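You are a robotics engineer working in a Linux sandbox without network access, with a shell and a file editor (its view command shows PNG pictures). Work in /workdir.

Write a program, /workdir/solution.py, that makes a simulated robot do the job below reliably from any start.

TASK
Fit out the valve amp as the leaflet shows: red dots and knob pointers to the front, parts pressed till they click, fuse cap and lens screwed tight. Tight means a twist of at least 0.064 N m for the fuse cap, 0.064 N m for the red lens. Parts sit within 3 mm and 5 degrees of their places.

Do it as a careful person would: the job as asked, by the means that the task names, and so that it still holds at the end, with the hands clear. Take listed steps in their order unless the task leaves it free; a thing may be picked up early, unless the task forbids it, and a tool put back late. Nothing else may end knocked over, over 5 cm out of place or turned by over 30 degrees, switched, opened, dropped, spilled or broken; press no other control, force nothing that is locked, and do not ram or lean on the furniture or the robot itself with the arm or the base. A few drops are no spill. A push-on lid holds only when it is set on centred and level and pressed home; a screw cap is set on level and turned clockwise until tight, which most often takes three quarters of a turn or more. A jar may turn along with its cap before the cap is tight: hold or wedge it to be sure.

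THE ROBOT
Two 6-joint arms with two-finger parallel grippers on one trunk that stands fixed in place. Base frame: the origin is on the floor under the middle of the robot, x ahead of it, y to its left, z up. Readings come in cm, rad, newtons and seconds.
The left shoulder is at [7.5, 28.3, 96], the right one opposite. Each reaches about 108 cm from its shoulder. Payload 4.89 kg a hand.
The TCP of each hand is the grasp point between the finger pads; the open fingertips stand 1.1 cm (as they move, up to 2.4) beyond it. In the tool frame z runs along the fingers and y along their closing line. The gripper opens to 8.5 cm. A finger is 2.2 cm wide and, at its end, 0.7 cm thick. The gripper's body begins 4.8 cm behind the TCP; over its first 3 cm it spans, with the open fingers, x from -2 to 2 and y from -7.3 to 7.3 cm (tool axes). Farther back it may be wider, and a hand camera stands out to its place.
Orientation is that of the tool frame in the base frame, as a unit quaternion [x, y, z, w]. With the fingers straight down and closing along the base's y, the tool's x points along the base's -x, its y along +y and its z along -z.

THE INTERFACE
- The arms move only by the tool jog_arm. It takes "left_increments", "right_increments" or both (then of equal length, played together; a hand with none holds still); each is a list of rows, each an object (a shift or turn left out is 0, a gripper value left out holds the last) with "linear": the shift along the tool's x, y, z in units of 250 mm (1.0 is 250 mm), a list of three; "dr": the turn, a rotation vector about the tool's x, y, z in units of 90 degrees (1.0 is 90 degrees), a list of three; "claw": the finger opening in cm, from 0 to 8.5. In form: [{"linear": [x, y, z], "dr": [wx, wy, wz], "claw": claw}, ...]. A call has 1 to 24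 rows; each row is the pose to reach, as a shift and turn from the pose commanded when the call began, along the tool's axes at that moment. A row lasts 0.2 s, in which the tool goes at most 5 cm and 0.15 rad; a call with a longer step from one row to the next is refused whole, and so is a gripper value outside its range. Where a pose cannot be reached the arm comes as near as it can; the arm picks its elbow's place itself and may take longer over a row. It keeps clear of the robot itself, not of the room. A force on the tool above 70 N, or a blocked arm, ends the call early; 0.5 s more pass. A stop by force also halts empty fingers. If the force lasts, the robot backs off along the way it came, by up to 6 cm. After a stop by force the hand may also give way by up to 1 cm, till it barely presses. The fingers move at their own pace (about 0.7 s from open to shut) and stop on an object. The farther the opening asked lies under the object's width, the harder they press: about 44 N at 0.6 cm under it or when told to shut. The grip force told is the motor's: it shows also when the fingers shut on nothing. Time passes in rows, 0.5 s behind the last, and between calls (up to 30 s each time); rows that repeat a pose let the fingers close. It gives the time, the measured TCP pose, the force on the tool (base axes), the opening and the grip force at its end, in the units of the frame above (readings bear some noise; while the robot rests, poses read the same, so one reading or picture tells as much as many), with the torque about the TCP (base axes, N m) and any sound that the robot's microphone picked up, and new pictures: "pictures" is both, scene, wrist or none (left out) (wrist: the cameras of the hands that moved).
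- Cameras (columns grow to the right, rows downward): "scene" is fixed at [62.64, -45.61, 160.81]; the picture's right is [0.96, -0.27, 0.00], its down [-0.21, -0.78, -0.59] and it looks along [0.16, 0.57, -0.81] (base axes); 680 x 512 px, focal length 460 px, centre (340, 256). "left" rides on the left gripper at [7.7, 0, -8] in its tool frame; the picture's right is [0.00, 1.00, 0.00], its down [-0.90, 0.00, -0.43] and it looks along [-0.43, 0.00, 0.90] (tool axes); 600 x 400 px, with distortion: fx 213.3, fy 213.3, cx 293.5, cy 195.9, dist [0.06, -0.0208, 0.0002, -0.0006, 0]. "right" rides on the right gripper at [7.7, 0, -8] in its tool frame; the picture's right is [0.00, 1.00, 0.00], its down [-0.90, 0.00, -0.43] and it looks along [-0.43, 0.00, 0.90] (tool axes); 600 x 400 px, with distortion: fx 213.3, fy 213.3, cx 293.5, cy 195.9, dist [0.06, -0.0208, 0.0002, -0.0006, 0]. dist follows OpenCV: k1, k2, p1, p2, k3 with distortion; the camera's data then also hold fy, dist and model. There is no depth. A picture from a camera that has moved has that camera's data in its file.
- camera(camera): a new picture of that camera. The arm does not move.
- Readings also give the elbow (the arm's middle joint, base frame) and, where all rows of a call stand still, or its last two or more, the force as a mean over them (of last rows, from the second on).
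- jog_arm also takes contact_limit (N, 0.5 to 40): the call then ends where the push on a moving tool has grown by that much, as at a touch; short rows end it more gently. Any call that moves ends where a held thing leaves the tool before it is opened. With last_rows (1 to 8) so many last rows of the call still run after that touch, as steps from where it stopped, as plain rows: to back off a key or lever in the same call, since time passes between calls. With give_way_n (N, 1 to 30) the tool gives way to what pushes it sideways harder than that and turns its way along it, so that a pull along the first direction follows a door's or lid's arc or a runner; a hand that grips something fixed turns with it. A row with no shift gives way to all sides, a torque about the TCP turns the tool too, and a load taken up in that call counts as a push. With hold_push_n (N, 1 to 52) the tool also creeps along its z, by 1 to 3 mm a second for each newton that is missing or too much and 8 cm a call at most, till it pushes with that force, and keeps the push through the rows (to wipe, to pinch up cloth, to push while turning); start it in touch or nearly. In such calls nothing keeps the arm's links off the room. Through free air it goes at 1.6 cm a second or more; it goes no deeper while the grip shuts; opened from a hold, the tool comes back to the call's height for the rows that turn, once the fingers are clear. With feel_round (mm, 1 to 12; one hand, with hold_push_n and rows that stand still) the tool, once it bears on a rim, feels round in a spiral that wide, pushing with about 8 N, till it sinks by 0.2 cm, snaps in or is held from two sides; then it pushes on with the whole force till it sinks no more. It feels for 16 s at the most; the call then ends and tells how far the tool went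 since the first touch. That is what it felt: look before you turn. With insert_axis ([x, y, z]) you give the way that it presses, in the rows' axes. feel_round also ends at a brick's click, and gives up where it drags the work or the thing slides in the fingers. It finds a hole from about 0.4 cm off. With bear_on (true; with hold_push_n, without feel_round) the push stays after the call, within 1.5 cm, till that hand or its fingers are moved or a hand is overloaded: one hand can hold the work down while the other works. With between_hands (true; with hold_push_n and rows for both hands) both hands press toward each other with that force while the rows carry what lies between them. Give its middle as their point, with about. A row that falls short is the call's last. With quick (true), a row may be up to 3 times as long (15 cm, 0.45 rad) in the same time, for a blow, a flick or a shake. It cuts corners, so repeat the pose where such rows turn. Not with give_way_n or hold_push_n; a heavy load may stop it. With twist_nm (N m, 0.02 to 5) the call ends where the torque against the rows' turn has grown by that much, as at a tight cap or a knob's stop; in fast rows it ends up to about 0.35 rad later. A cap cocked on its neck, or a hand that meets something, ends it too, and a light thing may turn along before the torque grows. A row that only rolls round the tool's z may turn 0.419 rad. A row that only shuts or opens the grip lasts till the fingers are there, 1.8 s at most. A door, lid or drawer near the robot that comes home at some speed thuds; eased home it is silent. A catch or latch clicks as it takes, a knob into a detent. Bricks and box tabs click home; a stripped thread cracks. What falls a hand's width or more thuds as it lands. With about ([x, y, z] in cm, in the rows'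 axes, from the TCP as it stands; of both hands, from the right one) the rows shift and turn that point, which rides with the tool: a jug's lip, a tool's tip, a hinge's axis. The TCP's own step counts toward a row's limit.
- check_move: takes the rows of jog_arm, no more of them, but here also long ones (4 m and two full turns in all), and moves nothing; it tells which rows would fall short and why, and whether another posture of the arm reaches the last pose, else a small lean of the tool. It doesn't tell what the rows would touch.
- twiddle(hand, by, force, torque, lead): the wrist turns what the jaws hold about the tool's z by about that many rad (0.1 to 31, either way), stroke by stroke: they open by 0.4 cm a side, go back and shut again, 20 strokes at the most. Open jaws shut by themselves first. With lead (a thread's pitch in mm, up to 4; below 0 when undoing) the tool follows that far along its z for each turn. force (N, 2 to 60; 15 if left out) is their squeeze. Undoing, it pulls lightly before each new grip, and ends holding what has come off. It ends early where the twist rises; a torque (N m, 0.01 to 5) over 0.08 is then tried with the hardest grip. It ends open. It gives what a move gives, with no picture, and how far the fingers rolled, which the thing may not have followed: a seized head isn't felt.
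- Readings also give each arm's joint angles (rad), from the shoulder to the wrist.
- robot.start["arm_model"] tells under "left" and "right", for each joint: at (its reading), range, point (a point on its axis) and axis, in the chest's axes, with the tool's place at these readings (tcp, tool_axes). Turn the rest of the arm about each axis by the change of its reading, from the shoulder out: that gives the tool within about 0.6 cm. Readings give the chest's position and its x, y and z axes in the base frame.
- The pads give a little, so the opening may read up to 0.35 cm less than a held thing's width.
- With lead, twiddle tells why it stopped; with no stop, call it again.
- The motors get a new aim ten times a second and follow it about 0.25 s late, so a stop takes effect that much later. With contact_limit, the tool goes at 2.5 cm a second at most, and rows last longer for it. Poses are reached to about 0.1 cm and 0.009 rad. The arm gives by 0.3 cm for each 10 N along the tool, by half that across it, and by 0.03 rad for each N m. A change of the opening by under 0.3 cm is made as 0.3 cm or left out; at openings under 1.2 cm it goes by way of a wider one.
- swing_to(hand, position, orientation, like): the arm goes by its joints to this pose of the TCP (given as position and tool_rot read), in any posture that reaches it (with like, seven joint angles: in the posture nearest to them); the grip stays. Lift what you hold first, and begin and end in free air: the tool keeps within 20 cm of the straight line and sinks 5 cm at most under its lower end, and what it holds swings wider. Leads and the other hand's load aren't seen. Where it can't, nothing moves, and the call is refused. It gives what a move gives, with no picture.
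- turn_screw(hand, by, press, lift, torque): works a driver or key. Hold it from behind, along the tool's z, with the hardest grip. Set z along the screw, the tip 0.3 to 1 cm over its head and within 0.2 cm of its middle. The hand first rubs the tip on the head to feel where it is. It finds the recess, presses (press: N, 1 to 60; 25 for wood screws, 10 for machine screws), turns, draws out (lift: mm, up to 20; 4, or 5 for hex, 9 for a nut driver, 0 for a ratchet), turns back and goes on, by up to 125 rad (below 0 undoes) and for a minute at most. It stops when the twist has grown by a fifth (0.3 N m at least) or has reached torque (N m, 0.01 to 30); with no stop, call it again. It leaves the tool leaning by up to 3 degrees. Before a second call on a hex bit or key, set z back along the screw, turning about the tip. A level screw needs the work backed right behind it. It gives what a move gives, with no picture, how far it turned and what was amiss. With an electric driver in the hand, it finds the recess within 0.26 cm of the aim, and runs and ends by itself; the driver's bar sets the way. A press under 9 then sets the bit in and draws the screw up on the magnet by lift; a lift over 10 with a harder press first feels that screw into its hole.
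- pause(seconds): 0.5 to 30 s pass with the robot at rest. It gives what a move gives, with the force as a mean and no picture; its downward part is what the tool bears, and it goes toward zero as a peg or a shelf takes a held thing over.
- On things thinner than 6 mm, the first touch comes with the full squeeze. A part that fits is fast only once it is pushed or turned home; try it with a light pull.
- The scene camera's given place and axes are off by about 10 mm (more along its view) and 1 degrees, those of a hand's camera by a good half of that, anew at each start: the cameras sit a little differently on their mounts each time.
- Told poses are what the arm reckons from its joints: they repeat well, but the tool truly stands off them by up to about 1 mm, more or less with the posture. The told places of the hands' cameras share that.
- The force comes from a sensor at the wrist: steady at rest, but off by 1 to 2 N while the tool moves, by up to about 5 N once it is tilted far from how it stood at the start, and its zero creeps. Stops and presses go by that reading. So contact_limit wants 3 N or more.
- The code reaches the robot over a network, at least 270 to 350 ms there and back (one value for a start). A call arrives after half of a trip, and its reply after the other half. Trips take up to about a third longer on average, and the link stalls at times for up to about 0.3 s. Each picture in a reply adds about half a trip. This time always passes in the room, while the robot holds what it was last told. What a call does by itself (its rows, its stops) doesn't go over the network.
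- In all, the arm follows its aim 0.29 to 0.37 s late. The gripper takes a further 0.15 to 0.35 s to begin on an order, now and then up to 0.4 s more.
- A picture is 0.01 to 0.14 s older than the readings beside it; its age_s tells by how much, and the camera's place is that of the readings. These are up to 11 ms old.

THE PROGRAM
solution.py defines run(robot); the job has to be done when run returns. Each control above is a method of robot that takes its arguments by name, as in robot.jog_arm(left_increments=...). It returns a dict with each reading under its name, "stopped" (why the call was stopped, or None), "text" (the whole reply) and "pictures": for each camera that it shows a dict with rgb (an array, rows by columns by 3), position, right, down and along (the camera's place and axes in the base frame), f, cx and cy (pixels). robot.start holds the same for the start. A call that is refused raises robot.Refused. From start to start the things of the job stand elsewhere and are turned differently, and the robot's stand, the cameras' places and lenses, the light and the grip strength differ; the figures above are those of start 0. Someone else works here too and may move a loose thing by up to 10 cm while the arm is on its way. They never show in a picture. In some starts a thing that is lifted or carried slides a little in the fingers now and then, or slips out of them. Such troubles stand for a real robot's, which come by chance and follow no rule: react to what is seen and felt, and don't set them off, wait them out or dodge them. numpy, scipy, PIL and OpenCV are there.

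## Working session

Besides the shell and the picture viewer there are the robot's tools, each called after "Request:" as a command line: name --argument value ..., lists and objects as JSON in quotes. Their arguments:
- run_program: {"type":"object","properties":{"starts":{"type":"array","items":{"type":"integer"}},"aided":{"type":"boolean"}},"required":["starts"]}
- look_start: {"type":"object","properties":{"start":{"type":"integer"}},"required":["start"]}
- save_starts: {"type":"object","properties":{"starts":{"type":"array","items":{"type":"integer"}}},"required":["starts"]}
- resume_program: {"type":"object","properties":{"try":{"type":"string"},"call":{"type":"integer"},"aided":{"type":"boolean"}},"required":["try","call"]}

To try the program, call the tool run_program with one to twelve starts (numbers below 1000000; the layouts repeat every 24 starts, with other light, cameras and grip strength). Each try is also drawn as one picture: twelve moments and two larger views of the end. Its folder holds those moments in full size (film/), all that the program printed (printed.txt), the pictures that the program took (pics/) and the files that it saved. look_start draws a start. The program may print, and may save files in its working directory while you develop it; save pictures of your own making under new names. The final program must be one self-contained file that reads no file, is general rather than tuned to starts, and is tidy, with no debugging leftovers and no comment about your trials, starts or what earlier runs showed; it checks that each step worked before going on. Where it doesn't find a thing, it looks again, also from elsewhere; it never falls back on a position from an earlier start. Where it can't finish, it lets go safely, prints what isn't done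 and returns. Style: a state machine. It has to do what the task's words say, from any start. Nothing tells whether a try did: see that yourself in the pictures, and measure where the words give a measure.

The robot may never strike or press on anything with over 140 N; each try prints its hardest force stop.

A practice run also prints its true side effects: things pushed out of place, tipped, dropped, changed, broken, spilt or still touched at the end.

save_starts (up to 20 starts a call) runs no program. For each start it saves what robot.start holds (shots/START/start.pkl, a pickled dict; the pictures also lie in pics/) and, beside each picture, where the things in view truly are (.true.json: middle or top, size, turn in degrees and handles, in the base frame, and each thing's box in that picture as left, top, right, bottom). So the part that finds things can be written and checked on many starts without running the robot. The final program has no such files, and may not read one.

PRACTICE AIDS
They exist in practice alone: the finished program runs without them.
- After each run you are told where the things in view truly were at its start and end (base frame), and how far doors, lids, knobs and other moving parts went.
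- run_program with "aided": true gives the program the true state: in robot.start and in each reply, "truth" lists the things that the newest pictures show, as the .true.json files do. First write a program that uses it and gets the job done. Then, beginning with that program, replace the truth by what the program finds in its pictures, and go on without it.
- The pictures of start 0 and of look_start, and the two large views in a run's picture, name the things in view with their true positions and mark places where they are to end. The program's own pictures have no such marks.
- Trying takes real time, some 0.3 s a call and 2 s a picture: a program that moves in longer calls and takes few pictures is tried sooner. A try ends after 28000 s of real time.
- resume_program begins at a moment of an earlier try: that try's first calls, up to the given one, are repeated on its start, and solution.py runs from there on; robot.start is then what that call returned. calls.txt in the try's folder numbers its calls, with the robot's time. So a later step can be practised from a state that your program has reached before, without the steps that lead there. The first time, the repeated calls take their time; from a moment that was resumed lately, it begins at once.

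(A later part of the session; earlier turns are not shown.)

```bash
cd /workdir && cat src/a_geometry.py src/b_models.py
```

```text
"""Fits out the valve amp in the leaflet's order.

The program finds the amp, calibrates the hand cameras on its red dots and then, part by part,
finds the part by fitting its shape to pictures, plans a grasp, sets the part down and takes it
anew where that is needed, and presses or screws it home. `Fitter` at the end is the state machine.

Lengths are in cm, and poses are 4x4 matrices (or stacks of them). The amp's frame has its origin
in the middle of the top plate, x towards the back and y to the left. A part's frame has its
origin in the middle of its foot, z towards its top and x towards its red dot or pointer.
"""
from contextlib import suppress
from dataclasses import dataclass, field, replace
from functools import cached_property, lru_cache
from itertools import combinations, islice, product

import cv2
import numpy as np
from scipy.ndimage import gaussian_filter, grey_dilation
from scipy.optimize import least_squares
from scipy.spatial.transform import Rotation

RANDOM = np.random.default_rng(0)
UP = np.array([0.0, 0.0, 1.0])


# ---------------------------------------------------------------- geometry

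def pose_of(rotation, position):
    rotation, position = np.asarray(rotation, float), np.asarray(position, float)
    pose = np.zeros(np.broadcast_shapes(rotation.shape[:-2], position.shape[:-1]) + (4, 4))
    pose[..., :3, :3], pose[..., :3, 3], pose[..., 3, 3] = rotation, position, 1
    return pose


def vectors(*parts):
    return np.stack(np.broadcast_arrays(*parts), -1).astype(float)


def shift(x=0.0, y=0.0, z=0.0):
    return pose_of(np.eye(3), vectors(x, y, z))


def spin(rotation_vectors):
    flat = Rotation.from_rotvec(np.reshape(rotation_vectors, (-1, 3))).as_matrix()
    return pose_of(flat.reshape(np.shape(rotation_vectors) + (3,)), np.zeros(3))


def turn(axis, degrees):
    i, j = {"x": (1, 2), "y": (2, 0), "z": (0, 1)}[axis]
    pose = np.tile(np.eye(4), np.shape(degrees) + (1, 1))
    pose[..., i, i] = pose[..., j, j] = np.cos(np.radians(degrees))
    pose[..., j, i] = np.sin(np.radians(degrees))
    pose[..., i, j] = -pose[..., j, i]
    return pose


def inverse(pose):
    rotation = np.swapaxes(pose[..., :3, :3], -1, -2)
    return pose_of(rotation, -(rotation @ pose[..., :3, 3:])[..., 0])


def place(pose, points):
    """Points (M, 3) given in each pose's frame, in the outer frame: (..., M, 3)."""
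    return np.asarray(points, float) @ np.swapaxes(pose[..., :3, :3], -1, -2) + pose[..., None, :3, 3]


def origin(pose):
    return pose[..., :3, 3]


def axis_of(pose, name):
    return pose[..., :3, "xyz".index(name)]


def length(v):
    return np.sqrt(dot(v, v))


def unit(v):
    return v / np.maximum(length(v), 1e-9)[..., None]


def dot(a, b):
    return np.einsum("...i,...i->...", a, b)


def angle(a, b):
    return np.degrees(np.arccos(np.clip(dot(unit(a), unit(b)), -1, 1)))


def heading(v):
    return np.degrees(np.arctan2(v[..., 1], v[..., 0]))


def wrap(degrees):
    return (degrees + 180) % 360 - 180


def aimed(position, z, x):
    """The pose whose z axis is `z` and whose x axis lies as near to `x` as it can."""
    z, x = np.broadcast_arrays(unit(np.asarray(z, float)), np.asarray(x, float))
    y = unit(np.cross(z, x))
    return pose_of(np.stack([np.cross(y, z), y, z], -1), position)


def grid(*ranges):
    """All combinations of the ranges' values, as one flat array for each range."""
    return [a.ravel() for a in np.meshgrid(*[np.asarray(r, float) for r in ranges], indexing="ij")]


def in_batches(function, rows, size):
    """The function's values for all rows, worked out a few at a time to spare memory."""
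    return np.concatenate([function(rows[first:first + size]) for first in range(0, max(len(rows), 1), size)])


@dataclass
class Solid:
    """A box, or a cylinder along its z if `round`."""
    pose: np.ndarray
    half: np.ndarray
    round: bool = False

    def moved(self, pose):
        return Solid(pose @ self.pose, self.half, self.round)

    def distance(self, points):
        local = np.abs((points - origin(self.pose).astype(points.dtype)) @ self.pose[:3, :3].astype(points.dtype))
        x, y, z = (local[..., i] - float(self.half[i]) for i in range(3))
        side = np.hypot(local[..., 0], local[..., 1]) - float(self.half[0]) if self.round else _corner(x, y)
        return _corner(side, z)

    def depth(self, eye, rays):
        """How far each ray goes from the eye till it meets the solid."""
        start = ((eye - origin(self.pose)) @ self.pose[:3, :3]).astype(np.float32)
        x, y, z = (self.pose[:3, :3].T.astype(np.float32) @ rays.T) + np.float32(1e-9)
        spans = [((-h - s) / r, (h - s) / r) for h, s, r in zip(self.half.astype(np.float32), start, (x, y, z))]
        if self.round:
            a, b = x * x + y * y, x * start[0] + y * start[1]
            root = np.sqrt(np.maximum(b * b - a * (start[0] ** 2 + start[1] ** 2 - float(self.half[0]) ** 2), 0))
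            spans[:2] = [((-b - root) / a, (-b + root) / a)]
        near = np.max([np.minimum(*s) for s in spans], 0)
        far = np.min([np.maximum(*s) for s in spans], 0)
        return np.where((near < far) & (near > 0), near, np.float32(np.inf))


def _corner(a, b):
    return np.hypot(np.maximum(a, 0), np.maximum(b, 0)) + np.minimum(np.maximum(a, b), 0)


def box(x, y, z):
    low, high = np.sort(np.array([x, y, z], float)).T
    return Solid(shift(*(low + high) / 2), (high - low) / 2)


def cylinder(x, y, radius, z):
    return Solid(shift(x, y, (z[0] + z[1]) / 2), np.array([radius, radius, (z[1] - z[0]) / 2]), True)


def place_balls(pose, balls):
    """Balls (M, 4) are centres with radii."""
    centres = place(pose, balls[:, :3])
    return np.concatenate([centres, np.broadcast_to(balls[:, 3:], centres.shape[:-1] + (1,))], -1)


def clearance(balls, solids, cap=3.0):
    """For each set of balls (..., M, 4), its least distance from the solids, up to `cap`."""
    sets = balls.reshape((-1,) + balls.shape[-2:]).astype(np.float32)
    least = np.full(len(sets), cap, np.float32)
    if len(sets):
        middle = sets[..., :3].mean(0)
        spread = (length(sets[..., :3] - middle) + sets[..., 3]).max(0)
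        for solid in solids:
            near = sets[:, solid.distance(middle) - spread < cap]
            if near.size:
                least = np.minimum(least, (solid.distance(near[..., :3]) - near[..., 3]).min(1))
    return least.reshape(balls.shape[:-2])


def gap_between(balls, others):
    """For each set of balls (..., M, 4), its least distance from the matching set of others."""
    a, b = balls[..., :3], others[..., :3]
    squares = dot(a, a)[..., :, None] + dot(b, b)[..., None, :] - 2 * a @ np.swapaxes(b, -1, -2)
    return (np.sqrt(np.maximum(squares, 0)) - balls[..., :, None, 3] - others[..., None, :, 3]).min((-1, -2))


# ---------------------------------------------------------------- the robot's shape

SIDE = {"left": 1, "right": -1}
OTHER = {"left": "right", "right": "left"}
UPPER_ARM, FOREARM, WRIST_ACROSS, WRIST_AHEAD, TOOL_LENGTH = 42.5, 39.2, 13.4, 10.0, 24.2
NEAREST, REACH = 22.0, UPPER_ARM + FOREARM
CAMERA_IN_TOOL = np.array([7.7, 0.0, -8.0])
POINTING_DOWN = np.diag([1.0, -1.0, -1.0, 1.0])
WIDE_OPEN = 8.5


def shoulder(hand):
    return np.array([6.0, 42.0 * SIDE[hand], 96.0])


def posture_for(hand, tool):
    """The arm's posture at tool poses, and how far (in cm or the like) it is from its limits.

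    A posture is: the heading of the arm's plane, the wrist's distance and height in that plane,
    and the wrist's pitch, swing and roll."""
    side, along, across = SIDE[hand], axis_of(tool, "z"), axis_of(tool, "x")
    wrist = origin(tool) - TOOL_LENGTH * along - shoulder(hand)
    radius = np.maximum(length(wrist[..., :2]), WRIST_ACROSS + 1)
    plane = np.arctan2(wrist[..., 1], wrist[..., 0]) + side * np.arcsin(WRIST_ACROSS / radius)
    out, normal = vectors(np.cos(plane), np.sin(plane), 0), vectors(-np.sin(plane), np.cos(plane), 0)
    link = unit(np.cross(along, normal))
    pitch = np.arctan2(-link[..., 2], dot(link, out))
    swing = np.arccos(np.clip(-side * dot(along, normal), -1, 1))
    roll = np.arctan2(dot(np.cross(link, across), along), -dot(link, across))
    wrist = wrist - WRIST_AHEAD * link
    posture = vectors(plane, dot(wrist, out), wrist[..., 2], pitch, swing, roll)
    slack = np.min([REACH - length(posture[..., 1:3]), posture[..., 1] - NEAREST, 30 * (3.02 - np.abs(roll)),
                    30 * (np.sin(swing) - 0.35), 30 * (1.2 - pitch), 30 * (pitch + 1.7)], 0)
    return posture, slack


def arm_at(hand, posture):
    """The tool's poses at these postures, and balls that cover the arm's links."""
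    side = SIDE[hand]
    plane, far, high, pitch, swing, roll = (posture[..., i, None] for i in range(6))
    out = np.cos(plane) * [1, 0, 0] + np.sin(plane) * [0, 1, 0]
    normal = np.cross(UP, out)
    link = np.cos(pitch) * out - np.sin(pitch) * UP
    along = -side * np.cos(swing) * normal + np.sin(swing) * np.cross(normal, link)
    first = shoulder(hand) + far * out + high * UP
    second = first - side * WRIST_ACROSS * normal
    third = second + WRIST_AHEAD * link
    tool = aimed(third + TOOL_LENGTH * along, along, -np.cos(roll) * link + np.sin(roll) * np.cross(along, link))
    span = np.hypot(far, high)
    rise = np.arctan2(high, far) + np.arccos(np.clip(
        (span ** 2 + UPPER_ARM ** 2 - FOREARM ** 2) / (2 * span * UPPER_ARM), -1, 1))
    elbow = shoulder(hand) + UPPER_ARM * (np.cos(rise) * out + np.sin(rise) * UP)
    balls = [(elbow + t * (first - elbow), 5.5) for t in np.linspace(0, 1, 7)]
    balls += [(shoulder(hand) + t * (elbow - shoulder(hand)) - side * 13.8 * normal, 7) for t in (0.4, 0.6, 0.8, 1)]
    balls += [((first + second) / 2, 4.5), (second, 5.8), (third, 5.8)]
    return tool, np.stack([np.concatenate([c, np.full_like(plane, r)], -1) for c, r in balls], -2)


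def fingertip(gap):
    """How far the fingertips stand beyond the TCP at this opening."""
    return 2.4 + 5.7 * (np.sqrt(1 - ((gap / 2 - 0.586) / 5.7) ** 2) - 0.9947)


@lru_cache(None)
def gripper_balls(gap):
    """Balls that cover the gripper and its camera, in the tool's frame."""
    y, z = gap / 2, fingertip(gap)
    finger = [(x, y + 0.35, z - 0.35, 0.35) for x in (-0.75, 0, 0.75)]
    finger += [(x, y + out, z - back, 0.1) for x in (-1, 1) for out, back in ((0.1, 0.1), (0.6, 0.1), (1.25, 0.9))]
    finger += [(x, y + 0.68, z - back, 0.68) for x in (-0.5, 0.5) for back in (1.2, 2.1, 3, 3.9)]
    finger += [(x, y + out, z - 5.1, 0.75) for x in (-0.65, 0.65) for out in (0.95, 1.8, 2.6)]
    for t in (0.3, 0.6, 0.9):
        finger += [(x, (1 - t) * (y + 0.95) + t * 1.3, (1 - t) * (z - 5.1) - t * 8.3, 0.8) for x in (-1.2, 1.2)]
        finger += [(0, (1 - t) * (y + 2.6) + t * 6, (1 - t) * (z - 5.1) - t * (8.5 - 0.26 * gap), 1.1)]
    body = [(0, y, -6.8, 2) for y in (-1, 1)] + [(0, y, -9, 2.7) for y in (-2, 2)]
    body += [(0, 0, -z, 4.1) for z in (12.8, 16, 19.5)] + [(-3.8, y, -10.3, 2.1) for y in (-0.7, 0.7)]
    body += [(8.2, 0, -9.3, 2), (5.5, 0, -11, 1.2)]
    return np.array(finger + [(x, -y, z, r) for x, y, z, r in finger] + body)


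def gripper_solids(gap):
    """What a hand's camera sees of its own gripper, in the tool's frame."""
    y, z = gap / 2, fingertip(gap)
    solids = [box((-2.1, 2.1), (-3, 3), (-10, -4.7))]
    for s in (-1, 1):
        solids += [box((-1.2, 1.2), (s * (y - 0.05), s * (y + 1.45)), (z - 4.4, z + 0.1)),
                   box((-1.5, 1.5), (s * y, s * (y + 3.4)), (z - 5.7, z - 4.2)),
                   box((-2.05, 2.05), (s * 0.6 * y, s * 7.3), (-8.5, z - 4.6))]
    return solids


# ---------------------------------------------------------------- the amp and its tray

PLATE_HEIGHT = 79.7
TABLE, TRAY, FOAM = -5.7, -5.2, -4.0
RED_DOTS = np.array([(-4.18, y, 0.03) for y in (12.2, 6.6, 1.0, -5.8, -12.2)] + [(3.62, y, 0.03) for y in (11.6, 5.8, 0)])
PLATE, FRONT_STRIP = box((-10, 10), (-16, 16), (TRAY, 0)), box((-10, -4.8), (-16, 16), (TRAY, 0))
TRANSFORMER = box((2.9, 9.5), (-14.6, -6.9), (0, 6.4))
BIG_FOAM, SMALL_FOAM = box((-2.7, 9.5), (19.5, 37.5), (TRAY, FOAM)), box((-10.3, -5.7), (20.5, 36.5), (TRAY, -4.3))
FUSE_BLOCK = box((-9.75, -7.25), (-22.25, -19.75), (TRAY, -3.9))
AMP_SOLIDS = [
    PLATE, TRANSFORMER, BIG_FOAM, SMALL_FOAM, FUSE_BLOCK,
    *[cylinder(5.8, y, 1.5, (0, 1.0)) for y in (11.6, 5.8, 0)],
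    *[cylinder(-2, y, 1.5, (0, 1.0)) for y in (-5.8, -12.2)],
    *[cylinder(-2, y, 1.25, (0, 1.55)) for y in (12.2, 6.6, 1.0)],
    *[cylinder(-7.6, y, 0.3, (0, 1.4)) for y in (12.5, 7.5, 2.5, -2.5)],
    cylinder(-7.6, -7.6, 0.5, (0, 0.9)), cylinder(-7.6, -13, 0.95, (0, 1.2)), cylinder(-7.6, -13, 0.58, (0, 1.85)),
]
TRAY_SOLIDS = [
    box((-30, 60), (-80, 80), (TABLE - 6, TABLE)), box((-12.6, 12.6), (-39.5, 39.5), (TABLE, TRAY)),
    *[box((12.2 * s, 12.7 * s), (-39.5, 39.5), (TABLE, -4.4)) for s in (-1, 1)],
    *[box((-12.6, 12.6), (39.1 * s, 39.6 * s), (TABLE, -4.4)) for s in (-1, 1)],
    *[box((8.4 * s, 10.8 * s), (14.4 * t, 16.8 * t), (TRAY, -4.0)) for s in (-1, 1) for t in (-1, 1)],
]
WALL = box((-200, 200), (59, 99), (-100, 100))
CLUTTER_ZONE = box((-25, 25), (-50, 56), (TABLE, 5.5))
FALLEN_CAGE_ZONE = box((-25, 25), (-50, 56), (TABLE, 12))
LEAFLET_ZONE = box((0, 10), (-26, 28), (0, 31)).moved(shift(13, 0, TABLE) @ turn("y", 30))


# ---------------------------------------------------------------- the parts

class Look:
    """Samples of how a round part looks, in a frame on its axis whose x points at the camera.

    A sample is a point, a vector and two normals; it shows if either normal faces the camera. For
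    an edge the vector is its stretch of that edge, for a patch of colour its normal times its area.
    A dome's samples are offsets from its middle, in a frame that is tipped up towards the camera."""

    def __init__(self):
        self.rows, self.glossy = [], False

    def add(self, points, vector, normal, other, paint, dome=np.nan):
        for row in zip(*np.broadcast_arrays(points, vector, normal, other)):
            self.rows.append((np.array(row), paint, dome, self.glossy))
        return self

    def wall(self, z, radius, paint=None, weight=1):
        """A cylinder's or cone's wall from z[0] to z[1]; `weight` is that of its two edges."""
        count = int(np.clip(round((z[1] - z[0]) / 0.7), 1, 6))
        share = (np.arange(count) + 0.5) / count
        low, high = np.broadcast_to(radius, 2)
        heights, radii, step = z[0] + share * (z[1] - z[0]), low + share * (high - low), (z[1] - z[0]) / count
        for side in (-1, 1) if weight else ():
            stretch = weight * np.array([0, side * (high - low) / count, step])
            self.add(vectors(0, side * radii, heights), stretch, UP, -UP, "edge")
        for out in outward([-42, 0, 42]) if paint else ():
            self.add(radii[:, None] * out + heights[:, None] * UP, 0.8 * out * step * low, out, out, paint)
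        return self

    def stops(self, z, radius):
        """Where the wall's edges would run on past its ends, if they belonged to something longer."""
        step = min(0.25 * (z[1] - z[0]), 1.0)
        beyond = step * np.array([0.9, 1.9])
        heights, across = grid(np.r_[z[0] - beyond, z[1] + beyond], (-radius, radius))
        return self.add(vectors(0, across, heights), step * UP, UP, -UP, "no edge")

    def ring(self, z, radius, face=0, front=True, weight=1):
        """A circular edge; its far half shows only across an end face, whose normal is `face` along z."""
        count = 12 if radius > 1 else 8
        out = outward((np.arange(count) + 0.5) * 360 / count)
        out = out if face else out[out[:, 0] > 0]
        return self.add(radius * out + z * UP, np.cross(UP, out) * weight * radius * 6.28 / count,
                        out if front else face * UP, face * UP if face else out, "edge")

    def end(self, z, radius, face, paint, area=None):
        """A patch of colour on an end face, sampled at this radius."""
        return self.add(radius * outward([45, 135, 225, 315]) + z * UP, face * UP * (area or 2 * radius ** 2),
                        face * UP, face * UP, paint)

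    def dome(self, z, radius, paint):
        x, y, _ = outward(np.arange(-75, 76, 30)).T
        self.add(radius * vectors(0, y, x), 0.52 * radius * vectors(0, x, -y), [1, 0, 0], [1, 0, 0], "edge", z)
        inside = 0.45 * radius * vectors(0, [-1, 0, 1], [0.3, 1, 0.3])
        return self.add(inside, [0.5 * radius ** 2, 0, 0], [1, 0, 0], [1, 0, 0], paint, z)

    def block(self, half, middle):
        """The twelve edges of a box."""
        axes = np.eye(3)
        for i, first, second in product(range(3), (-1, 1), (-1, 1)):
            one, two = first * axes[(i + 1) % 3], second * axes[(i + 2) % 3]
            count = int(np.clip(half[i], 0, 6))
            for share in (np.arange(count) + 0.5) / max(count, 1) * 2 - 1:
                self.add([middle + half * (one + two + share * axes[i])], 2 * half * axes[i] / count, one, two, "edge")
        return self

    def patch(self, points, normal, area, paint):
        return self.add(points, area * np.asarray(normal), normal, normal, paint)

    def gloss(self, z, radius):
        """The streak of light along a lying part's bare metal wall, midway between the camera and the zenith."""
        self.glossy = True
        return self.patch(vectors(radius, 0, np.linspace(*z, 5)), [1, 0, 0], 3, "shine")

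    def smooth(self, z, radius):
        """A wall that has no edges across it."""
        degrees, heights = grid((-35, 0, 35), np.linspace(*z, 7))
        out = outward(degrees)
        return self.add(radius * out + heights[:, None] * UP, 0.6 * np.cross(UP, out), out, out, "no edge")

    @cached_property
    def table(self):
        samples, paints, domes, glossy = zip(*self.rows)
        return np.array(samples, np.float32), np.array(paints), np.array(domes, np.float32), np.array(glossy)


def outward(degrees):
    return vectors(np.cos(np.radians(degrees)), np.sin(np.radians(degrees)), 0)


@dataclass(eq=False)
class Kind:
    """A kind of part. It may be gripped between the heights in `body`. `mark` holds radii and heights
    on its dot or pointer, `bore` the height and radius of a dark hole that tells its ends apart. It has
    found the way into its seat once it is less than `lead_in` over it. `gain` makes up for faint glass.
    In the fingers, its mark's direction may be misjudged by up to `haze` degrees."""
    name: str
    height: float
    radius: float
    body: tuple
    look: Look
    seats: list
    mark: list = None
    holes: list = ()
    bore: tuple = None
    half_length: float = None
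    lead_in: float = 0.55
    gain: float = 1.0
    haze: float = 0.0

    @property
    def width(self):
        return 2 * self.radius

    @property
    def flat_topped(self):
        return self.body[1] == self.height

    @cached_property
    def solid(self):
        if self.half_length:
            return box((-self.half_length, self.half_length), (-self.radius, self.radius), (0, self.height))
        return cylinder(0, 0, self.radius, (0, self.height))

    @cached_property
    def balls(self):
        if self.half_length:
            x, y, z = grid(np.linspace(-8.3, 8.3, 9), (-2.4, 2.4), np.linspace(0.2, 9.8, 4))
            return np.r_[vectors(x, y, z, 0.2), vectors([-9.1, 9.1], 0, 0.55, 0.55)]
        small = min(0.45, self.radius)
        rims = [(*(self.radius - small) * out[:2], z, small) for out in outward(np.arange(0, 360, 60))
                for z in (self.body[0] + small, self.height - small)]
        core = min(self.radius, self.height / 2)
        return np.array(rims + [(0, 0, small, small)]
                        + [(0, 0, z, core) for z in np.linspace(core, self.height - core, int(self.height / 1.5) + 1)])

    def samples(self, poses, eye, stride=1):
        """Points, vectors, visibility and paints of its look at these poses, seen from `eye`."""
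        table, paints, domes, glossy = (column[::stride] for column in self.look.table)
        frames = poses if self.half_length else aimed(origin(poses), axis_of(poses, "z"), eye - origin(poses))
        frames = frames.astype(np.float32)
        seen_from = place(inverse(frames), eye[None]).astype(np.float32)
        local = np.repeat(table[None], len(poses), 0)
        round_ = ~np.isnan(domes)
        if round_.any():
            middle = np.float32(domes[round_][0] * UP)
            tip = turn("y", angle(seen_from[:, 0] - middle, UP) - 90)[:, None, :3, :3]
            local[:, round_] = local[:, round_] @ np.swapaxes(tip, -1, -2)
            local[:, round_, 0] += middle
        if glossy.any():
            to_lamp = turn("z", heading(frames[:, 2, :2]) / 2)[:, None, :3, :3]
            local[:, glossy] = local[:, glossy] @ np.swapaxes(to_lamp, -1, -2)
        way = seen_from - local[:, :, 0]
        facing = (dot(way, local[:, :, 2]) > 0) | (dot(way, local[:, :, 3]) > 0)
        facing &= ~glossy | (np.abs(frames[:, 2, 2:3]) < 0.7)
        axes = np.swapaxes(frames[:, :3, :3], -1, -2)
        return local[:, :, 0] @ axes + origin(frames)[:, None], local[:, :, 1] @ axes, facing, paints


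def dot_at(radius, height):
    return [(radius, height + off) for off in (-0.12, 0, 0.12)]


def octal_valve(base, glass):
    look = Look().wall((1.05, 2.8), 1.58, base, weight=2).ring(1.05, 1.58, -1, weight=1.5).ring(2.8, 1.58, weight=1.5)
    look.wall((0.1, 1.0), 0.95).wall((3.9, 6.9), 0.9, "glass", weight=1.3)
    for (z0, r0), (z1, r1) in zip(glass, glass[1:]):
        look.wall((z0, z1), (r0, r1), weight=0.7)
    return look.dome(*glass[-1], "glass")


def cage_look():
    look = Look().block(np.array([8.45, 2.55, 5]), 5 * UP)
    for s in (-1, 1):
        for normal in ([1, 0, 0], [-1, 0, 0]):
            look.patch(vectors(8.4 * s, *grid((-2.1, 2.1), (0.5, 3.5, 6.5, 9.5))), normal, 2, "black")
        look.patch(vectors(np.linspace(-8, 8, 6), 2.55 * s, [[0.35], [9.65]]).reshape(-1, 3), [0, s, 0], 2, "black")
    return look


def leaflet_look():
    x, z = grid(np.linspace(-20.4, 20.4, 7), np.linspace(0.5, 29, 5))
    margin = (np.abs(x) > 20) | (z < 1)
    look = Look().block(np.array([21, 0.05, 14.85]), 14.85 * UP)
    return look.patch(vectors(x, 0, z)[margin], [0, 1, 0], 5, "paper")


LEAFLET = Kind("leaflet", 29.7, 0.3, None, leaflet_look(), [], half_length=21)
CAGE = Kind("cage", 10.0, 2.6, (7.2, 10), cage_look(), [(5.8, 5.8, 0)], half_length=8.5)
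POWER_VALVE = Kind("power valve", 9.0, 1.45, (1.05, 7.9), octal_valve("base", [(2.9, 1.45), (7.55, 1.45)]),
                   [(5.8, 11.6, 0.1), (5.8, 5.8, 0.1)], dot_at(1.58, 1.85), [(7, 35, -5.0), (7, 28.5, -5.0)],
                   gain=1.15)
RECTIFIER = Kind("rectifier", 9.0, 1.78, (1.05, 7.9),
                 octal_valve("brown", [(2.9, 1.4), (5.2, 1.8), (7.0, 1.3), (7.75, 1.25)]),
                 [(5.8, 0, 0.1)], dot_at(1.58, 1.85), [(7, 22, -5.0)], gain=1.15, haze=2.2)
CAPACITOR = Kind("capacitor", 7.0, 1.6, (1.05, 7.0),
                 Look().wall((1.05, 2.8), 1.55, "black").wall((2.8, 7.0), 1.55, "can").ring(1.08, 1.55, -1)
                 .ring(2.8, 1.55).ring(6.97, 1.51, 1).end(7.0, 0.9, 1, "metal").end(1.05, 1.25, -1, "black", 1)
                 .stops((1.05, 7.0), 1.55),
                 [(-2, -5.8, 0.1), (-2, -12.2, 0.1)], dot_at(1.56, 1.85), [(0, 25, -5.0), (0, 31.8, -5.0)],
                 lead_in=0.74)
SMALL_VALVE = Kind("small valve", 5.5, 1.05, (0.75, 4.3),
                   Look().wall((0, 0.5), 0.55, weight=3).wall((0, 0.5), 0.2)
                   .patch(vectors(0.3, [-0.4, 0, 0.4], 0.3), [1, 0, 0], 0.7, "metal")
                   .wall((0.8, 4.4), 1.03).wall((4.4, 5.05), (1.03, 0.72)).wall((5.05, 5.5), (0.22, 0.05), weight=2)
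                   .wall((0.9, 4.8), 0.8, "glass", weight=0).ring(0.72, 1.0, -1)
                   .ring(1.7, 0.85).ring(3.7, 0.85).ring(4.25, 0.95).ring(5.05, 0.7, 1)
                   .end(5.0, 0.4, 1, "glass").stops((0.5, 4.5), 1.05),
                   [(-2, y, 0.15) for y in (12.2, 6.6, 1.0)], dot_at(1.01, 2.8),
                   [(-8, y, -4.9) for y in (22.5, 28.5, 34.5)], gain=1.4)
SHIELD = Kind("shield", 5.8, 1.45, (0, 5.8),
              Look().wall((0, 5.8), 1.39, "metal").ring(0, 1.39, -1).ring(5.77, 1.36, 1)
              .ring(5.77, 0.56, 1, front=False, weight=4).ring(0, 1.28, -1, front=False, weight=2.5)
              .end(5.8, 1.0, 1, "metal", 1.2).end(5.8, 0.25, 1, "dark", 5).end(0, 0.8, -1, "dark", 5)
              .stops((0, 5.8), 1.39).smooth((0.7, 5.1), 1.39).gloss((1.3, 4.5), 1.39),
              [(-2, y, 0.2) for y in (12.2, 6.6, 1.0)], bore=(5.8, 0.58), lead_in=0.95)
KNOB = Kind("knob", 1.7, 1.0, (0.3, 1.7),
            Look().wall((0.25, 1.7), (0.98, 0.9), "cream").ring(0.1, 1.18, -1).ring(1.7, 0.9, 1)
            .end(1.7, 0.55, 1, "cream").end(0, 0.8, -1, "cream", 0.8),
            [(-7.6, y, 0.25) for y in (12.5, 7.5, 2.5, -2.5)],
            [(0.45, 1.7), (0.7, 1.7), (0.94, 1.35), (0.96, 1.0), (0.98, 0.65)], haze=2.5)
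FUSE = Kind("fuse", 3.2, 0.3, (0, 3.2),
            Look().wall((0, 0.65), 0.3, "metal").wall((0.65, 2.55), 0.3).wall((2.55, 3.2), 0.3, "metal")
            .ring(0, 0.3, -1).ring(0.65, 0.3).ring(2.55, 0.3).ring(3.2, 0.3, 1).end(3.2, 0.1, 1, "metal", 0.07)
            .stops((0, 3.2), 0.3),
            [(-7.6, -13, 0)], holes=[(-8.5, -21, TRAY)], gain=1.2)
FUSE_CAP = Kind("fuse cap", 2.3, 0.94, (0, 2.3),
                Look().wall((0, 2.3), 0.93, "black").ring(0, 0.93, -1).ring(2.3, 0.93, 1)
                .ring(0, 0.6, -1, front=False).end(2.3, 0.55, 1, "black").end(0, 0.55, -1, "black")
                .stops((0, 2.3), 0.93),
                [(-7.6, -13, 1.35)], bore=(0, 0.6), lead_in=0.4)
LENS = Kind("lens", 1.55, 0.9, (0, 1.0),
            Look().wall((0, 0.9), 0.88, "metal").ring(0, 0.88, -1).ring(0.9, 0.88, 1).ring(0.95, 0.7)
            .dome(0.87, 0.68, "red").end(1.3, 0.25, 1, "red", 0.4),
            [(-7.6, -7.6, 0.3)], lead_in=0.47)

ORDER = (POWER_VALVE, RECTIFIER, CAGE, CAPACITOR, SMALL_VALVE, SHIELD, KNOB, FUSE, FUSE_CAP, LENS)
PLAINEST_FIRST = (CAGE, RECTIFIER, POWER_VALVE, CAPACITOR, KNOB, FUSE_CAP, LENS, SHIELD, SMALL_VALVE, FUSE)
SCREWED, FEATURELESS, TINY = (FUSE_CAP, LENS), (SHIELD, FUSE, FUSE_CAP), (KNOB, FUSE, FUSE_CAP, LENS)

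EDGES = ("edge", "no edge")

# The means and spreads of each paint's lightness, redness and yellowness (see View.tones).
METAL = ((0.0, 0.02, 0.04), (0.4, 0.045, 0.055))
BLUE = ((-0.55, -0.47, -0.54), (0.35, 0.2, 0.13))
PAINTS = {
    "metal": [METAL], "can": [METAL, BLUE, ((-0.4, 0.15, 0.2), (0.35, 0.1, 0.14))],
    "shine": [((0.45, 0.01, 0.02), (0.22, 0.04, 0.045))],
    "dark": [((-0.95, 0.02, 0.05), (0.4, 0.08, 0.09))],
    "black": [((-1.3, 0.02, 0.01), (0.45, 0.06, 0.06))],
    "base": [((-1.25, 0.5, -0.08), (0.3, 0.18, 0.06)), ((-1.05, 0.07, 0.11), (0.35, 0.07, 0.09))],
    "brown": [((-1.1, 0.72, 0.1), (0.3, 0.1, 0.07)), ((-0.7, 0.46, 0.37), (0.4, 0.1, 0.12))],
    "glass": [((-0.45, 0.08, 0.06), (0.35, 0.09, 0.06))],
    "cream": [((0.05, 0.05, 0.16), (0.45, 0.025, 0.035)), ((0.55, 0.02, 0.07), (0.15, 0.03, 0.05))],
    "red": [((-0.6, 1.05, 0.07), (0.35, 0.3, 0.09))],
    "paper": [((0.35, 0.04, 0.06), (0.35, 0.05, 0.06))],
}
```

```bash
cd /workdir && cat src/c_vision.py
```

```text
# ---------------------------------------------------------------- pictures

@dataclass
class Camera:
    """A camera's error of place (a shift and a rotation vector in its axes) and how it sees the tray."""
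    error: np.ndarray = field(default_factory=lambda: np.zeros(6))
    grey: np.ndarray = field(default_factory=lambda: np.full(3, 120.0))

    def corrected(self, told):
        return told @ shift(*self.error[:3]) @ spin(self.error[3:])


@lru_cache(None)
def pixel_rays(lens, width, height):
    """Unit rays, in the camera's axes, through every second pixel."""
    f, cx, cy, *distortion = lens
    pixels = np.stack(np.meshgrid(np.arange(0, width, 2.0), np.arange(0, height, 2.0)), -1)
    return lens_rays(lens, pixels.reshape(-1, 2)).astype(np.float32)


def lens_rays(lens, pixels):
    f, cx, cy, *distortion = lens
    matrix = np.array([[f, 0, cx], [0, f, cy], [0, 0, 1]])
    flat = cv2.undistortPoints(np.reshape(pixels, (-1, 1, 2)), matrix, np.array(distortion))[:, 0]
    return unit(np.c_[flat, np.ones(len(flat))])


class View:
    """One picture with the place it was taken from; `screens` are the robot's solids in it."""

    def __init__(self, picture, camera, screens, tool=None):
        self.rgb, self.camera, self.screens, self.tool = picture["rgb"], camera, screens, tool
        self.told = aimed(picture["position"], picture["along"], picture["right"])
        self.lens = (picture["f"], picture["cx"], picture["cy"], *picture.get("dist", np.zeros(5)))
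        self.size, self.maps = np.array(self.rgb.shape[1::-1]), {}
        self.relocate()

    def relocate(self):
        self.pose = self.camera.corrected(self.told)
        self.eye = origin(self.pose)

    def project(self, points):
        """Pixels of points; those behind the camera or far out of the picture get -99."""
        f, cx, cy, k1, k2, p1, p2, _ = (float(value) for value in self.lens)
        local = (points - self.eye.astype(points.dtype)) @ self.pose[:3, :3].astype(points.dtype)
        depth = np.maximum(local[..., 2], 1e-3)
        x, y = local[..., 0] / depth, local[..., 1] / depth
        r2 = x * x + y * y
        scale = 1 + k1 * r2 + k2 * r2 * r2 + 2 * p1 * y + 2 * p2 * x
        pixels = np.stack([cx + f * (x * scale + p2 * r2), cy + f * (y * scale + p1 * r2)], -1)
        pixels[r2 > 3] = -99
        return pixels

    def on_level(self, pixels, height):
        rays = lens_rays(self.lens, pixels) @ self.pose[:3, :3].T
        return self.eye + rays * ((height - self.eye[2]) / np.minimum(rays[:, 2:], -1e-3))

    def depth_of(self, solids):
        """The distance to the nearest of these solids and the robot's, for every second pixel."""
        rays = pixel_rays(self.lens, *self.size) @ self.pose[:3, :3].T.astype(np.float32)
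        depth = np.full(len(rays), 999, np.float32)
        for solid in [*solids, *self.screens]:
            way = origin(solid.pose) - self.eye
            cone = np.sqrt(max(dot(way, way) - dot(solid.half, solid.half), 0))
            hit = np.flatnonzero(rays @ way.astype(np.float32) > (cone or -np.inf))
            depth[hit] = np.minimum(depth[hit], solid.depth(self.eye, rays[hit]))
        return depth.reshape(-1, (self.size[0] + 1) // 2)

    @cached_property
    def dots(self):
        """Pixels of small, bright red spots on a light ground."""
        red, green, blue = cv2.split(cv2.GaussianBlur(self.rgb.astype(np.float32), (0, 0), 0.6))
        ground = cv2.morphologyEx(green, cv2.MORPH_CLOSE, cv2.getStructuringElement(cv2.MORPH_ELLIPSE, (17, 17)))
        redness = np.clip((red - green) / (ground + 10) - 0.1, 0, None)
        light = (green > 0.75 * ground) & (red < 1.25 * green) & (ground > 70)
        spots = (redness > 0.08) & (green < 0.85 * ground) & (red > 0.65 * ground)
        count, labels, stats, _ = cv2.connectedComponentsWithStats(spots.astype(np.uint8))
        found = []
        for i in range(1, count):
            x, y, width, height, area = stats[i]
            if area < 3 or max(width, height) > 18 or min(x, y, *(self.size - [x + width, y + height])) < 4:
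                continue
            window = np.s_[y - 3:y + height + 3, x - 3:x + width + 3]
            away = cv2.distanceTransform((labels[window] != i).astype(np.uint8), cv2.DIST_L2, 3)
            if light[window][(away > 1.5) & (away < 3)].mean() > 0.6:
                moments = cv2.moments(redness[window] * (away < 1.5))
                found.append((x - 3 + moments["m10"] / moments["m00"], y - 3 + moments["m01"] / moments["m00"]))
        return np.reshape(found, (-1, 2))

    @cached_property
    def edges(self):
        """Edge strength from 0 to 1, as a vector at twice the angle of the gradient."""
        image = np.log(cv2.GaussianBlur(self.rgb.astype(np.float32), (0, 0), 0.8) + 20)
        grey = image.mean(2, keepdims=True)
        image = grey + 1.5 * (image - grey)
        x, y = cv2.Sobel(image, -1, 1, 0, scale=1 / 8), cv2.Sobel(image, -1, 0, 1, scale=1 / 8)
        doubled = np.dstack([(x * x - y * y).mean(2), 2 * (x * y).mean(2)])
        strength = np.sqrt(length(doubled)) + 1e-6
        peak = cv2.GaussianBlur(cv2.dilate(strength, np.ones((3, 3))), (0, 0), 0.7)
        noise = 0.008 + 1.5 * np.median(strength)
        return doubled * ((strength / peak) ** 2 / (strength ** 2 + noise ** 2))[..., None]

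    @cached_property
    def busy(self):
        """How strong the strongest edge near every second pixel is."""
        return cv2.dilate(cv2.GaussianBlur(length(self.edges), (0, 0), 1), np.ones((25, 25)))[::2, ::2] * 1.5

    @cached_property
    def tones(self):
        """Lightness, redness and yellowness, as logarithms relative to the tray's grey."""
        red, green, blue = cv2.split(np.log((cv2.GaussianBlur(self.rgb.astype(np.float32), (0, 0), 0.8) + 6)
                                            / (self.camera.grey + 6)))
        return np.dstack([(red + green + blue) / 3, red - green, green - blue]).astype(np.float32)

    @cached_property
    def texture(self):
        """Fine detail, with its contrast evened out."""
        tones = self.tones * np.float32([1, 1.5, 1.5])
        detail = cv2.GaussianBlur(tones, (0, 0), 0.5) - cv2.GaussianBlur(tones, (0, 0), 2)
        contrast = np.sqrt(cv2.GaussianBlur(dot(detail, detail), (0, 0), 2) + 0.05 ** 2)
        return np.dstack([detail / contrast[..., None], 2 * self.edges])

    @cached_property
    def commonness(self):
        """The density of each pixel's tone among those of the picture."""
        steps = np.float32([0.15, 0.03, 0.03])
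        cells = tuple(np.clip(self.tones / steps + 32, 0, 63).astype(int).transpose(2, 0, 1))
        counted = np.ravel_multi_index(cells, (64,) * 3)[::2, ::2][self.depth_of([]) > 100]
        counts = np.bincount(counted, minlength=64 ** 3).reshape((64,) * 3)
        return gaussian_filter(counts / counts.sum() / steps.prod(), 0.8)[cells].astype(np.float32)

    def likeness(self, paint):
        """How much more each pixel looks like the paint than like the picture at large, from -1 to 1."""
        offs = [((self.tones - np.float32(mean)) / np.float32(spread), np.prod(spread)) for mean, spread in PAINTS[paint]]
        density = np.mean([np.exp(-dot(off, off) / 2) / np.float32(15.75 * room) for off, room in offs], 0)
        return np.tanh(0.4 * np.log((density + 0.05) / (self.commonness + 0.5)))

    def read(self, paint, blur, pixels):
        """The edges, or the likeness to a paint, at these pixels. Blurred maps are kept at half their size."""
        if (paint, 0) not in self.maps:
            self.maps[paint, 0] = self.edges if paint == "edge" else self.likeness(paint).astype(np.float32)
        if (paint, blur) not in self.maps:
            gain = np.float32(np.hypot(1, blur / 1.1) if paint == "edge" else 1)
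            self.maps[paint, blur] = gain * cv2.GaussianBlur(self.maps[paint, 0], (0, 0), blur)[::2, ::2]
        return sample(self.maps[paint, blur], pixels / 2 if blur else pixels)


def sample(image, pixels, mode=cv2.INTER_LINEAR):
    """The image's values at pixels (..., 2); 0 outside."""
    flat = pixels.reshape(-1, 2).astype(np.float32)
    padded = np.pad(flat, ((0, -len(flat) % 1024 or 1024), (0, 0))).reshape(-1, 1024, 2)
    values = cv2.remap(image, padded, None, mode)
    return values.reshape((-1,) + image.shape[2:])[:len(flat)].reshape(pixels.shape[:-1] + image.shape[2:])


# ---------------------------------------------------------------- finding the amp

def guess_amp(views, not_at=()):
    """The amp's rough pose from its red and cream top and the pink foam beside it."""
    points = vectors(*np.meshgrid(np.arange(-13.0, 14), np.arange(-24.0, 41), indexing="ij"), 0)
    template = np.full(points.shape, (125, 120, 115), np.float32)
    for solid, colour in ((PLATE, (205, 195, 160)), (FRONT_STRIP, (115, 35, 40)), (TRANSFORMER, (45, 45, 45)),
                          (BIG_FOAM, (190, 105, 120)), (SMALL_FOAM, (170, 105, 115))):
        template[solid.distance(points + origin(solid.pose) * UP) <= 0] = colour
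    floor = vectors(*np.meshgrid(np.arange(-60.0, 201), np.arange(-130.0, 131), indexing="ij"), PLATE_HEIGHT)

    def traits(rgb):
        red, green, blue = cv2.split(np.log(cv2.GaussianBlur(rgb, (0, 0), 0.8) + 15))
        return np.dstack([0.7 * green, 2 * (red - green), 2 * (blue - green)])

    maps = []
    for view in views:
        pixels = view.project(floor)
        seen = sample(view.depth_of([]), pixels / 2, cv2.INTER_NEAREST) > 100
        flat = traits(sample(cv2.GaussianBlur(view.rgb, (0, 0), 1).astype(np.float32), pixels))
        flat[~seen] = flat[seen].mean(0)
        maps.append(flat + RANDOM.normal(0, 0.05, flat.shape).astype(np.float32))
    guesses = []
    for yaw in range(-90, 91, 3):
        rotation = cv2.getRotationMatrix2D((130, 130), -yaw, 1)
        scores = [cv2.matchTemplate(cv2.warpAffine(m, rotation, (261, 261), borderMode=cv2.BORDER_REPLICATE),
                                    traits(template), cv2.TM_CCOEFF_NORMED) for m in maps]
        total = (np.clip(scores, 0, 1) ** 4).sum(0)
        row, column = np.unravel_index(total.argmax(), total.shape)
        amp = shift(70, 0, PLATE_HEIGHT) @ turn("z", yaw) @ shift(row - 117, column - 106)
        if all(length(origin(amp) - origin(wrong)) > 6 for wrong in not_at):
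            guesses.append((total.max(), amp))
    return max(guesses, key=lambda guess: guess[0], default=(0, None))[1]


def match_dots(view, amp, solids, reach):
    """The plate's dots that the view shows, and their pixels, if the amp is within `reach` of `amp`."""
    dots = place(amp, RED_DOTS)
    rims = dots[:, None] + 0.3 * vectors([1, -1, 0, 0], [0, 0, 1, -1], 0)
    depth = sample(view.depth_of(solids), view.project(rims) / 2, cv2.INTER_NEAREST)
    dots = np.flatnonzero((depth > length(rims - view.eye) - 0.6).all(1) | (reach > 2))
    best = (0, RED_DOTS[:0], view.dots[:0])
    if len(view.dots) and len(dots):
        seen = place(inverse(amp), view.on_level(view.dots, amp[2, 3]))
        for yaw, scale in product(np.linspace(-2.5, 2.5, 11) * reach, 1 + np.linspace(-0.04, 0.04, 7) * reach):
            model = scale * place(turn("z", yaw), RED_DOTS[dots])
            offsets = seen[None] - model[:, None]
            for offset in offsets[length(offsets) < reach]:
                misses = length(offsets - offset)
                hit = misses.min(1) < 0.45
                merit = hit.sum() - 0.1 * length(offset) - misses.min(1)[hit].mean()
                if merit > best[0]:
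                    best = merit, RED_DOTS[dots][hit], view.dots[misses.argmin(1)[hit]]
    return best[1:]


def adjust(amp, sightings, cameras=()):
    """Fit the amp's pose, and these cameras' errors, to (view, dots, pixels) sightings."""
    height, give = (PLATE_HEIGHT, (0.03, 5)) if cameras else (amp[2, 3], (0.005, 0.4))

    def apply(values):
        for i, camera in enumerate(cameras):
            camera.error = values[4 + 6 * i:10 + 6 * i]
        return amp @ shift(*values[:3]) @ turn("z", values[3])

    def misfit(values):
        moved = apply(values)
        for view, _, _ in sightings:
            view.relocate()
        pixels = [(view.project(place(moved, dots)) - seen).ravel() / 0.3 for view, dots, seen in sightings]
        priors = [values[:2] / 3, [(moved[2, 3] - height) / give[0], values[3] / give[1]]]
        priors += [camera.error / ([0.4, 0.4, 1.0] + [0.012] * 3) for camera in cameras]
        return np.concatenate(pixels + priors)

    values = np.concatenate([np.zeros(4)] + [camera.error for camera in cameras])
    for loss in ("linear", "soft_l1", "cauchy"):
        values = least_squares(misfit, values, loss=loss, f_scale=2, x_scale="jac").x
    misfit(values)
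    return apply(values)


def tray_grey(views, amp, solids):
    """The tray's colour in these views of one camera."""
    floor = place(amp, vectors(*grid(np.arange(-11, 12), np.arange(-32, 39)), TRAY + 0.05))
    colours = np.concatenate([sample(view.rgb, view.project(floor))[Evidence(view, solids).shows(floor)]
                              for view in views])
    return np.median(colours, 0) if len(colours) > 50 else Camera().grey


# ---------------------------------------------------------------- fitting shapes to pictures

class Evidence:
    """A view's edges and colours, for judging where a part may be among the known solids."""

    def __init__(self, view, solids):
        self.view, self.depth = view, view.depth_of(solids)

    def shows(self, points, pixels=None):
        pixels = self.view.project(points) if pixels is None else pixels
        return sample(self.depth, pixels / 2, cv2.INTER_NEAREST) > length(points - self.view.eye) - 0.3

    def weigh(self, kind, poses, blur, stride):
        """For each pose: the edge evidence and its weight, the colour evidence and its weight."""
        view = self.view
        points, stretch, facing, paints = kind.samples(poses, view.eye, stride)
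        pixels = view.project(points)
        seen = facing & self.shows(points, pixels)
        sums = np.zeros((4, len(poses)), np.float32)
        for paint in set(paints):
            these = paints == paint
            found = view.read("edge" if paint in EDGES else paint, blur, pixels[:, these])
            if paint in EDGES:
                x, y = np.moveaxis(view.project(points[:, these] + 0.1 * stretch[:, these]) - pixels[:, these], -1, 0)
                square = x * x + y * y + 1e-9
                found = np.clip((found[..., 0] * (y * y - x * x) - found[..., 1] * 2 * x * y) / square, -0.5, 1)
                weight, row = np.minimum(10 * np.sqrt(square), 30) * seen[:, these], 0
            else:
                way = view.eye.astype(np.float32) - points[:, these]
                area = np.maximum(dot(way, stretch[:, these]), 0) * view.lens[0] / dot(way, way)
                weight, row = area * seen[:, these], 2
            if paint == "no edge":
                sums[0] -= 1.5 * (np.maximum(found - 0.1, 0) * weight).sum(1)
            else:
                sums[row:row + 2] += (found * weight).sum(1), weight.sum(1)
        return sums


def judge(kind, poses, evidence, blur=0, stride=1):
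    """How well the pictures bear out each pose, from about 0 for nothing there to 1."""
    sums = np.zeros((4, len(poses)))
    middles = place(poses, [kind.height / 2 * UP])[:, 0]
    for one in evidence:
        pixels = one.view.project(middles)
        margin = one.view.lens[0] * kind.height / 2 / length(middles - one.view.eye)[:, None]
        inside = np.flatnonzero(((pixels > -margin) & (pixels < one.view.size + margin) & (pixels != -99)).all(1))
        for first in range(0, len(inside), 1500):
            these = inside[first:first + 1500]
            sums[:, these] += stride * one.weigh(kind, poses[these], blur, stride)
    outline, face = 2 * kind.height + 4 * kind.radius, kind.height * kind.radius
    return kind.gain * (0.7 * sums[0] / (sums[1] + 4 * outline) + 0.3 * sums[2] / (sums[3] + 4 * face))


def climb(merit, starts, spread, rounds=5, tries=40):
    """Improve each row of `starts` by a shrinking random search; gives the rows and their merits."""
    best = centre = np.array(starts, float)
    rows = np.arange(len(best))
    for _ in range(rounds):
        trials = centre[:, None] + RANDOM.normal(size=(len(best), tries, best.shape[1])) * spread
        trials[:, 0], trials[:, 1] = best, centre
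        merits = merit(trials.reshape(-1, best.shape[1])).reshape(-1, tries)
        order = np.argsort(-merits)
        best, centre = trials[rows, order[:, 0]], trials[rows[:, None], order[:, :max(tries // 8, 2)]].mean(1)
        spread = 0.62 * np.asarray(spread)
    return best, merits.max(1)


def find_mark(kind, pose, evidence):
    """The angle from the pose's x axis to the part's dot or pointer, and how clearly that shows."""
    degrees = np.arange(-180, 180)
    total, weights = np.zeros(len(degrees)), np.full(len(degrees), 0.15 * len(kind.mark))
    for (radius, height), one in product(kind.mark, evidence):
        view, ring = one.view, place(pose, radius * outward(degrees) + height * UP)
        normals = axis_of(pose, "z") if height == kind.height else outward(degrees) @ pose[:3, :3].T
        red, green, _ = (sample(view.rgb.astype(np.float32), view.project(ring)) / view.camera.grey).T
        signal = -0.5 * np.log(green + 0.05) if kind is KNOB else red - 1.6 * green
        signal = gaussian_filter(signal, np.degrees(0.05 / radius), mode="wrap")
        beside = int(np.degrees((0.25 if kind is KNOB else 0.55) / radius))
        way = view.eye - ring
        weight = np.clip(dot(unit(way), normals) - 0.15, 0, 0.5) * 2 * one.shows(ring) * 15 / length(way)
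        total += weight * (signal - np.maximum(np.roll(signal, beside), np.roll(signal, -beside)))
        weights += weight
    profile = total / weights
    peak = np.clip(profile - 0.4 * profile.max(), 0, None) * (np.abs(wrap(degrees - degrees[profile.argmax()])) < 30)
    return heading(peak @ outward(degrees)), profile.max()


def surface_points(view, solid, reach):
    """What the view shows of the solid, and of the robot within `reach` of it: pixels and their points."""
    depth = cv2.erode(view.depth_of([solid]), np.ones((3, 3)))
    pixels = np.argwhere(cv2.resize(depth, None, fx=2, fy=2, interpolation=cv2.INTER_NEAREST) < 40)[:, ::-1].astype(float)
    points = view.eye + lens_rays(view.lens, pixels) @ view.pose[:3, :3].T * sample(depth, pixels / 2, cv2.INTER_NEAREST)[:, None]
    near = solid.distance(points) < reach
    return pixels[near], points[near]


def centre_line(view, part):
    """The shift from the tool's middle to where the picture has the line between the held part's two sides."""
    pixels, points = surface_points(view, part.solid, 1.5)
    side = axis_of(view.tool, "y")
    across = dot(points - origin(view.tool), side)
    upright = np.maximum(view.edges[..., 0], 0)
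    from_mark = place(inverse(part.pose), points)[:, 2] - part.kind.mark[2][1]
    strength = sample(upright, pixels) * (np.abs(across) > 0.65 * part.kind.radius) * np.exp(-(from_mark / 1.5) ** 2)
    offsets = np.arange(-0.2, 0.2, 0.01)
    mirrored = points + 2 * (offsets[:, None] - across)[..., None] * side
    profile = sample(upright, view.project(mirrored)) @ strength
    peak = np.clip(profile - (0.7 * profile.max() + 0.3 * profile.min()), 0, None) ** 2
    return side * (peak @ offsets) / peak.sum()


def find_slip(kind, held, before, now):
    """The pose in the tool's frame of a part that was gripped at `held`, from the hand's views then and now.

    It is looked for tipped, lower down and farther out of the fingers; None means that it has stayed in place."""
    pixels, points = surface_points(before, kind.solid.moved(before.tool @ held), 0.2)
    own = np.flatnonzero(np.min([solid.distance(points) for solid in before.screens], 0) > 0.15)
    own = own[::max(len(own) // 3000, 2)]
    pattern, points = sample(before.texture, pixels[own]), place(inverse(before.tool), points[own])
    evidence = Evidence(now, [])

    def slips(rows):
        return shift(*rows[:, :3].T) @ shift(z=1.2) @ turn("y", rows[:, 3]) @ shift(z=-1.2)

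    def merit(rows):
        moved = place(now.tool @ slips(rows), points)
        found = sample(now.texture, now.project(moved)) * evidence.shows(moved)[..., None]
        alike = (pattern * found).sum((1, 2)) / np.sqrt((pattern ** 2).sum() * (found ** 2).sum((1, 2)) + 1e-6)
        doubt = np.log1p((rows[:, 3] / 4) ** 2 + (rows[:, 1] / 0.1) ** 2)
        return 0.8 * alike + judge(kind, now.tool @ slips(rows) @ held, [evidence]) - 0.02 * doubt

    ways = [0] + [np.arctan2(-view.tool[2, 0], -view.tool[2, 2]) for view in (before, now)]
    starts = [np.zeros(4)]
    for least in np.arange(0, 2.1, 0.5):
        tilts = np.arange(-18, 19, 6 if least else 1.5)
        far, way, tilt = grid(least + np.arange(5) / 10, np.linspace(min(ways), max(ways), 9), tilts)
        rows = np.unique(vectors(far * np.sin(way), 0, far * np.cos(way), tilt).round(1), axis=0)
        starts.append(rows[in_batches(merit, rows, 60).argmax()])
    rows, merits = climb(lambda rows: in_batches(merit, rows, 60), starts, [0.05, 0.03, 0.06, 1], 4)
    best = rows[merits.argmax()] * [1, 0, 1, 1]
    poses = slips(np.array([0 * best, best])) @ held
    bias = max(np.diff(judge(kind, before.tool @ poses, [Evidence(before, [])]))[0], 0)
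    moved = length(np.subtract(*place(poses, kind.balls[:, :3]))).mean()
    if (kind is CAGE and moved > 0.18) or (moved > 0.3 and merits.max() > merits[0] + 0.07 + bias):
        return poses[1]


def bore_shows(kind, pose, evidence):
    """Above 0 if the pictures show the bore where this pose has it, below 0 if they show none there."""
    height, radius = kind.bore
    rings = place(pose, np.concatenate([r * outward(np.arange(0, 360, 45)) for r in (radius / 2, (radius + kind.radius) / 2)])
                  + height * UP)
    total, weights = 0.0, 0.1
    for one in evidence:
        way = one.view.eye - rings.mean(0)
        weight = max(dot(unit(way), axis_of(pose, "z")) * (1 if height else -1) - 0.3, 0) * 20 / length(way)
        weight *= one.shows(rings).all()
        inner, outer = np.median(sample(one.view.tones, one.view.project(rings))[:, 0].reshape(2, -1), 1)
        total, weights = total + weight * (outer - inner - 0.2), weights + weight
    return total / weights
```

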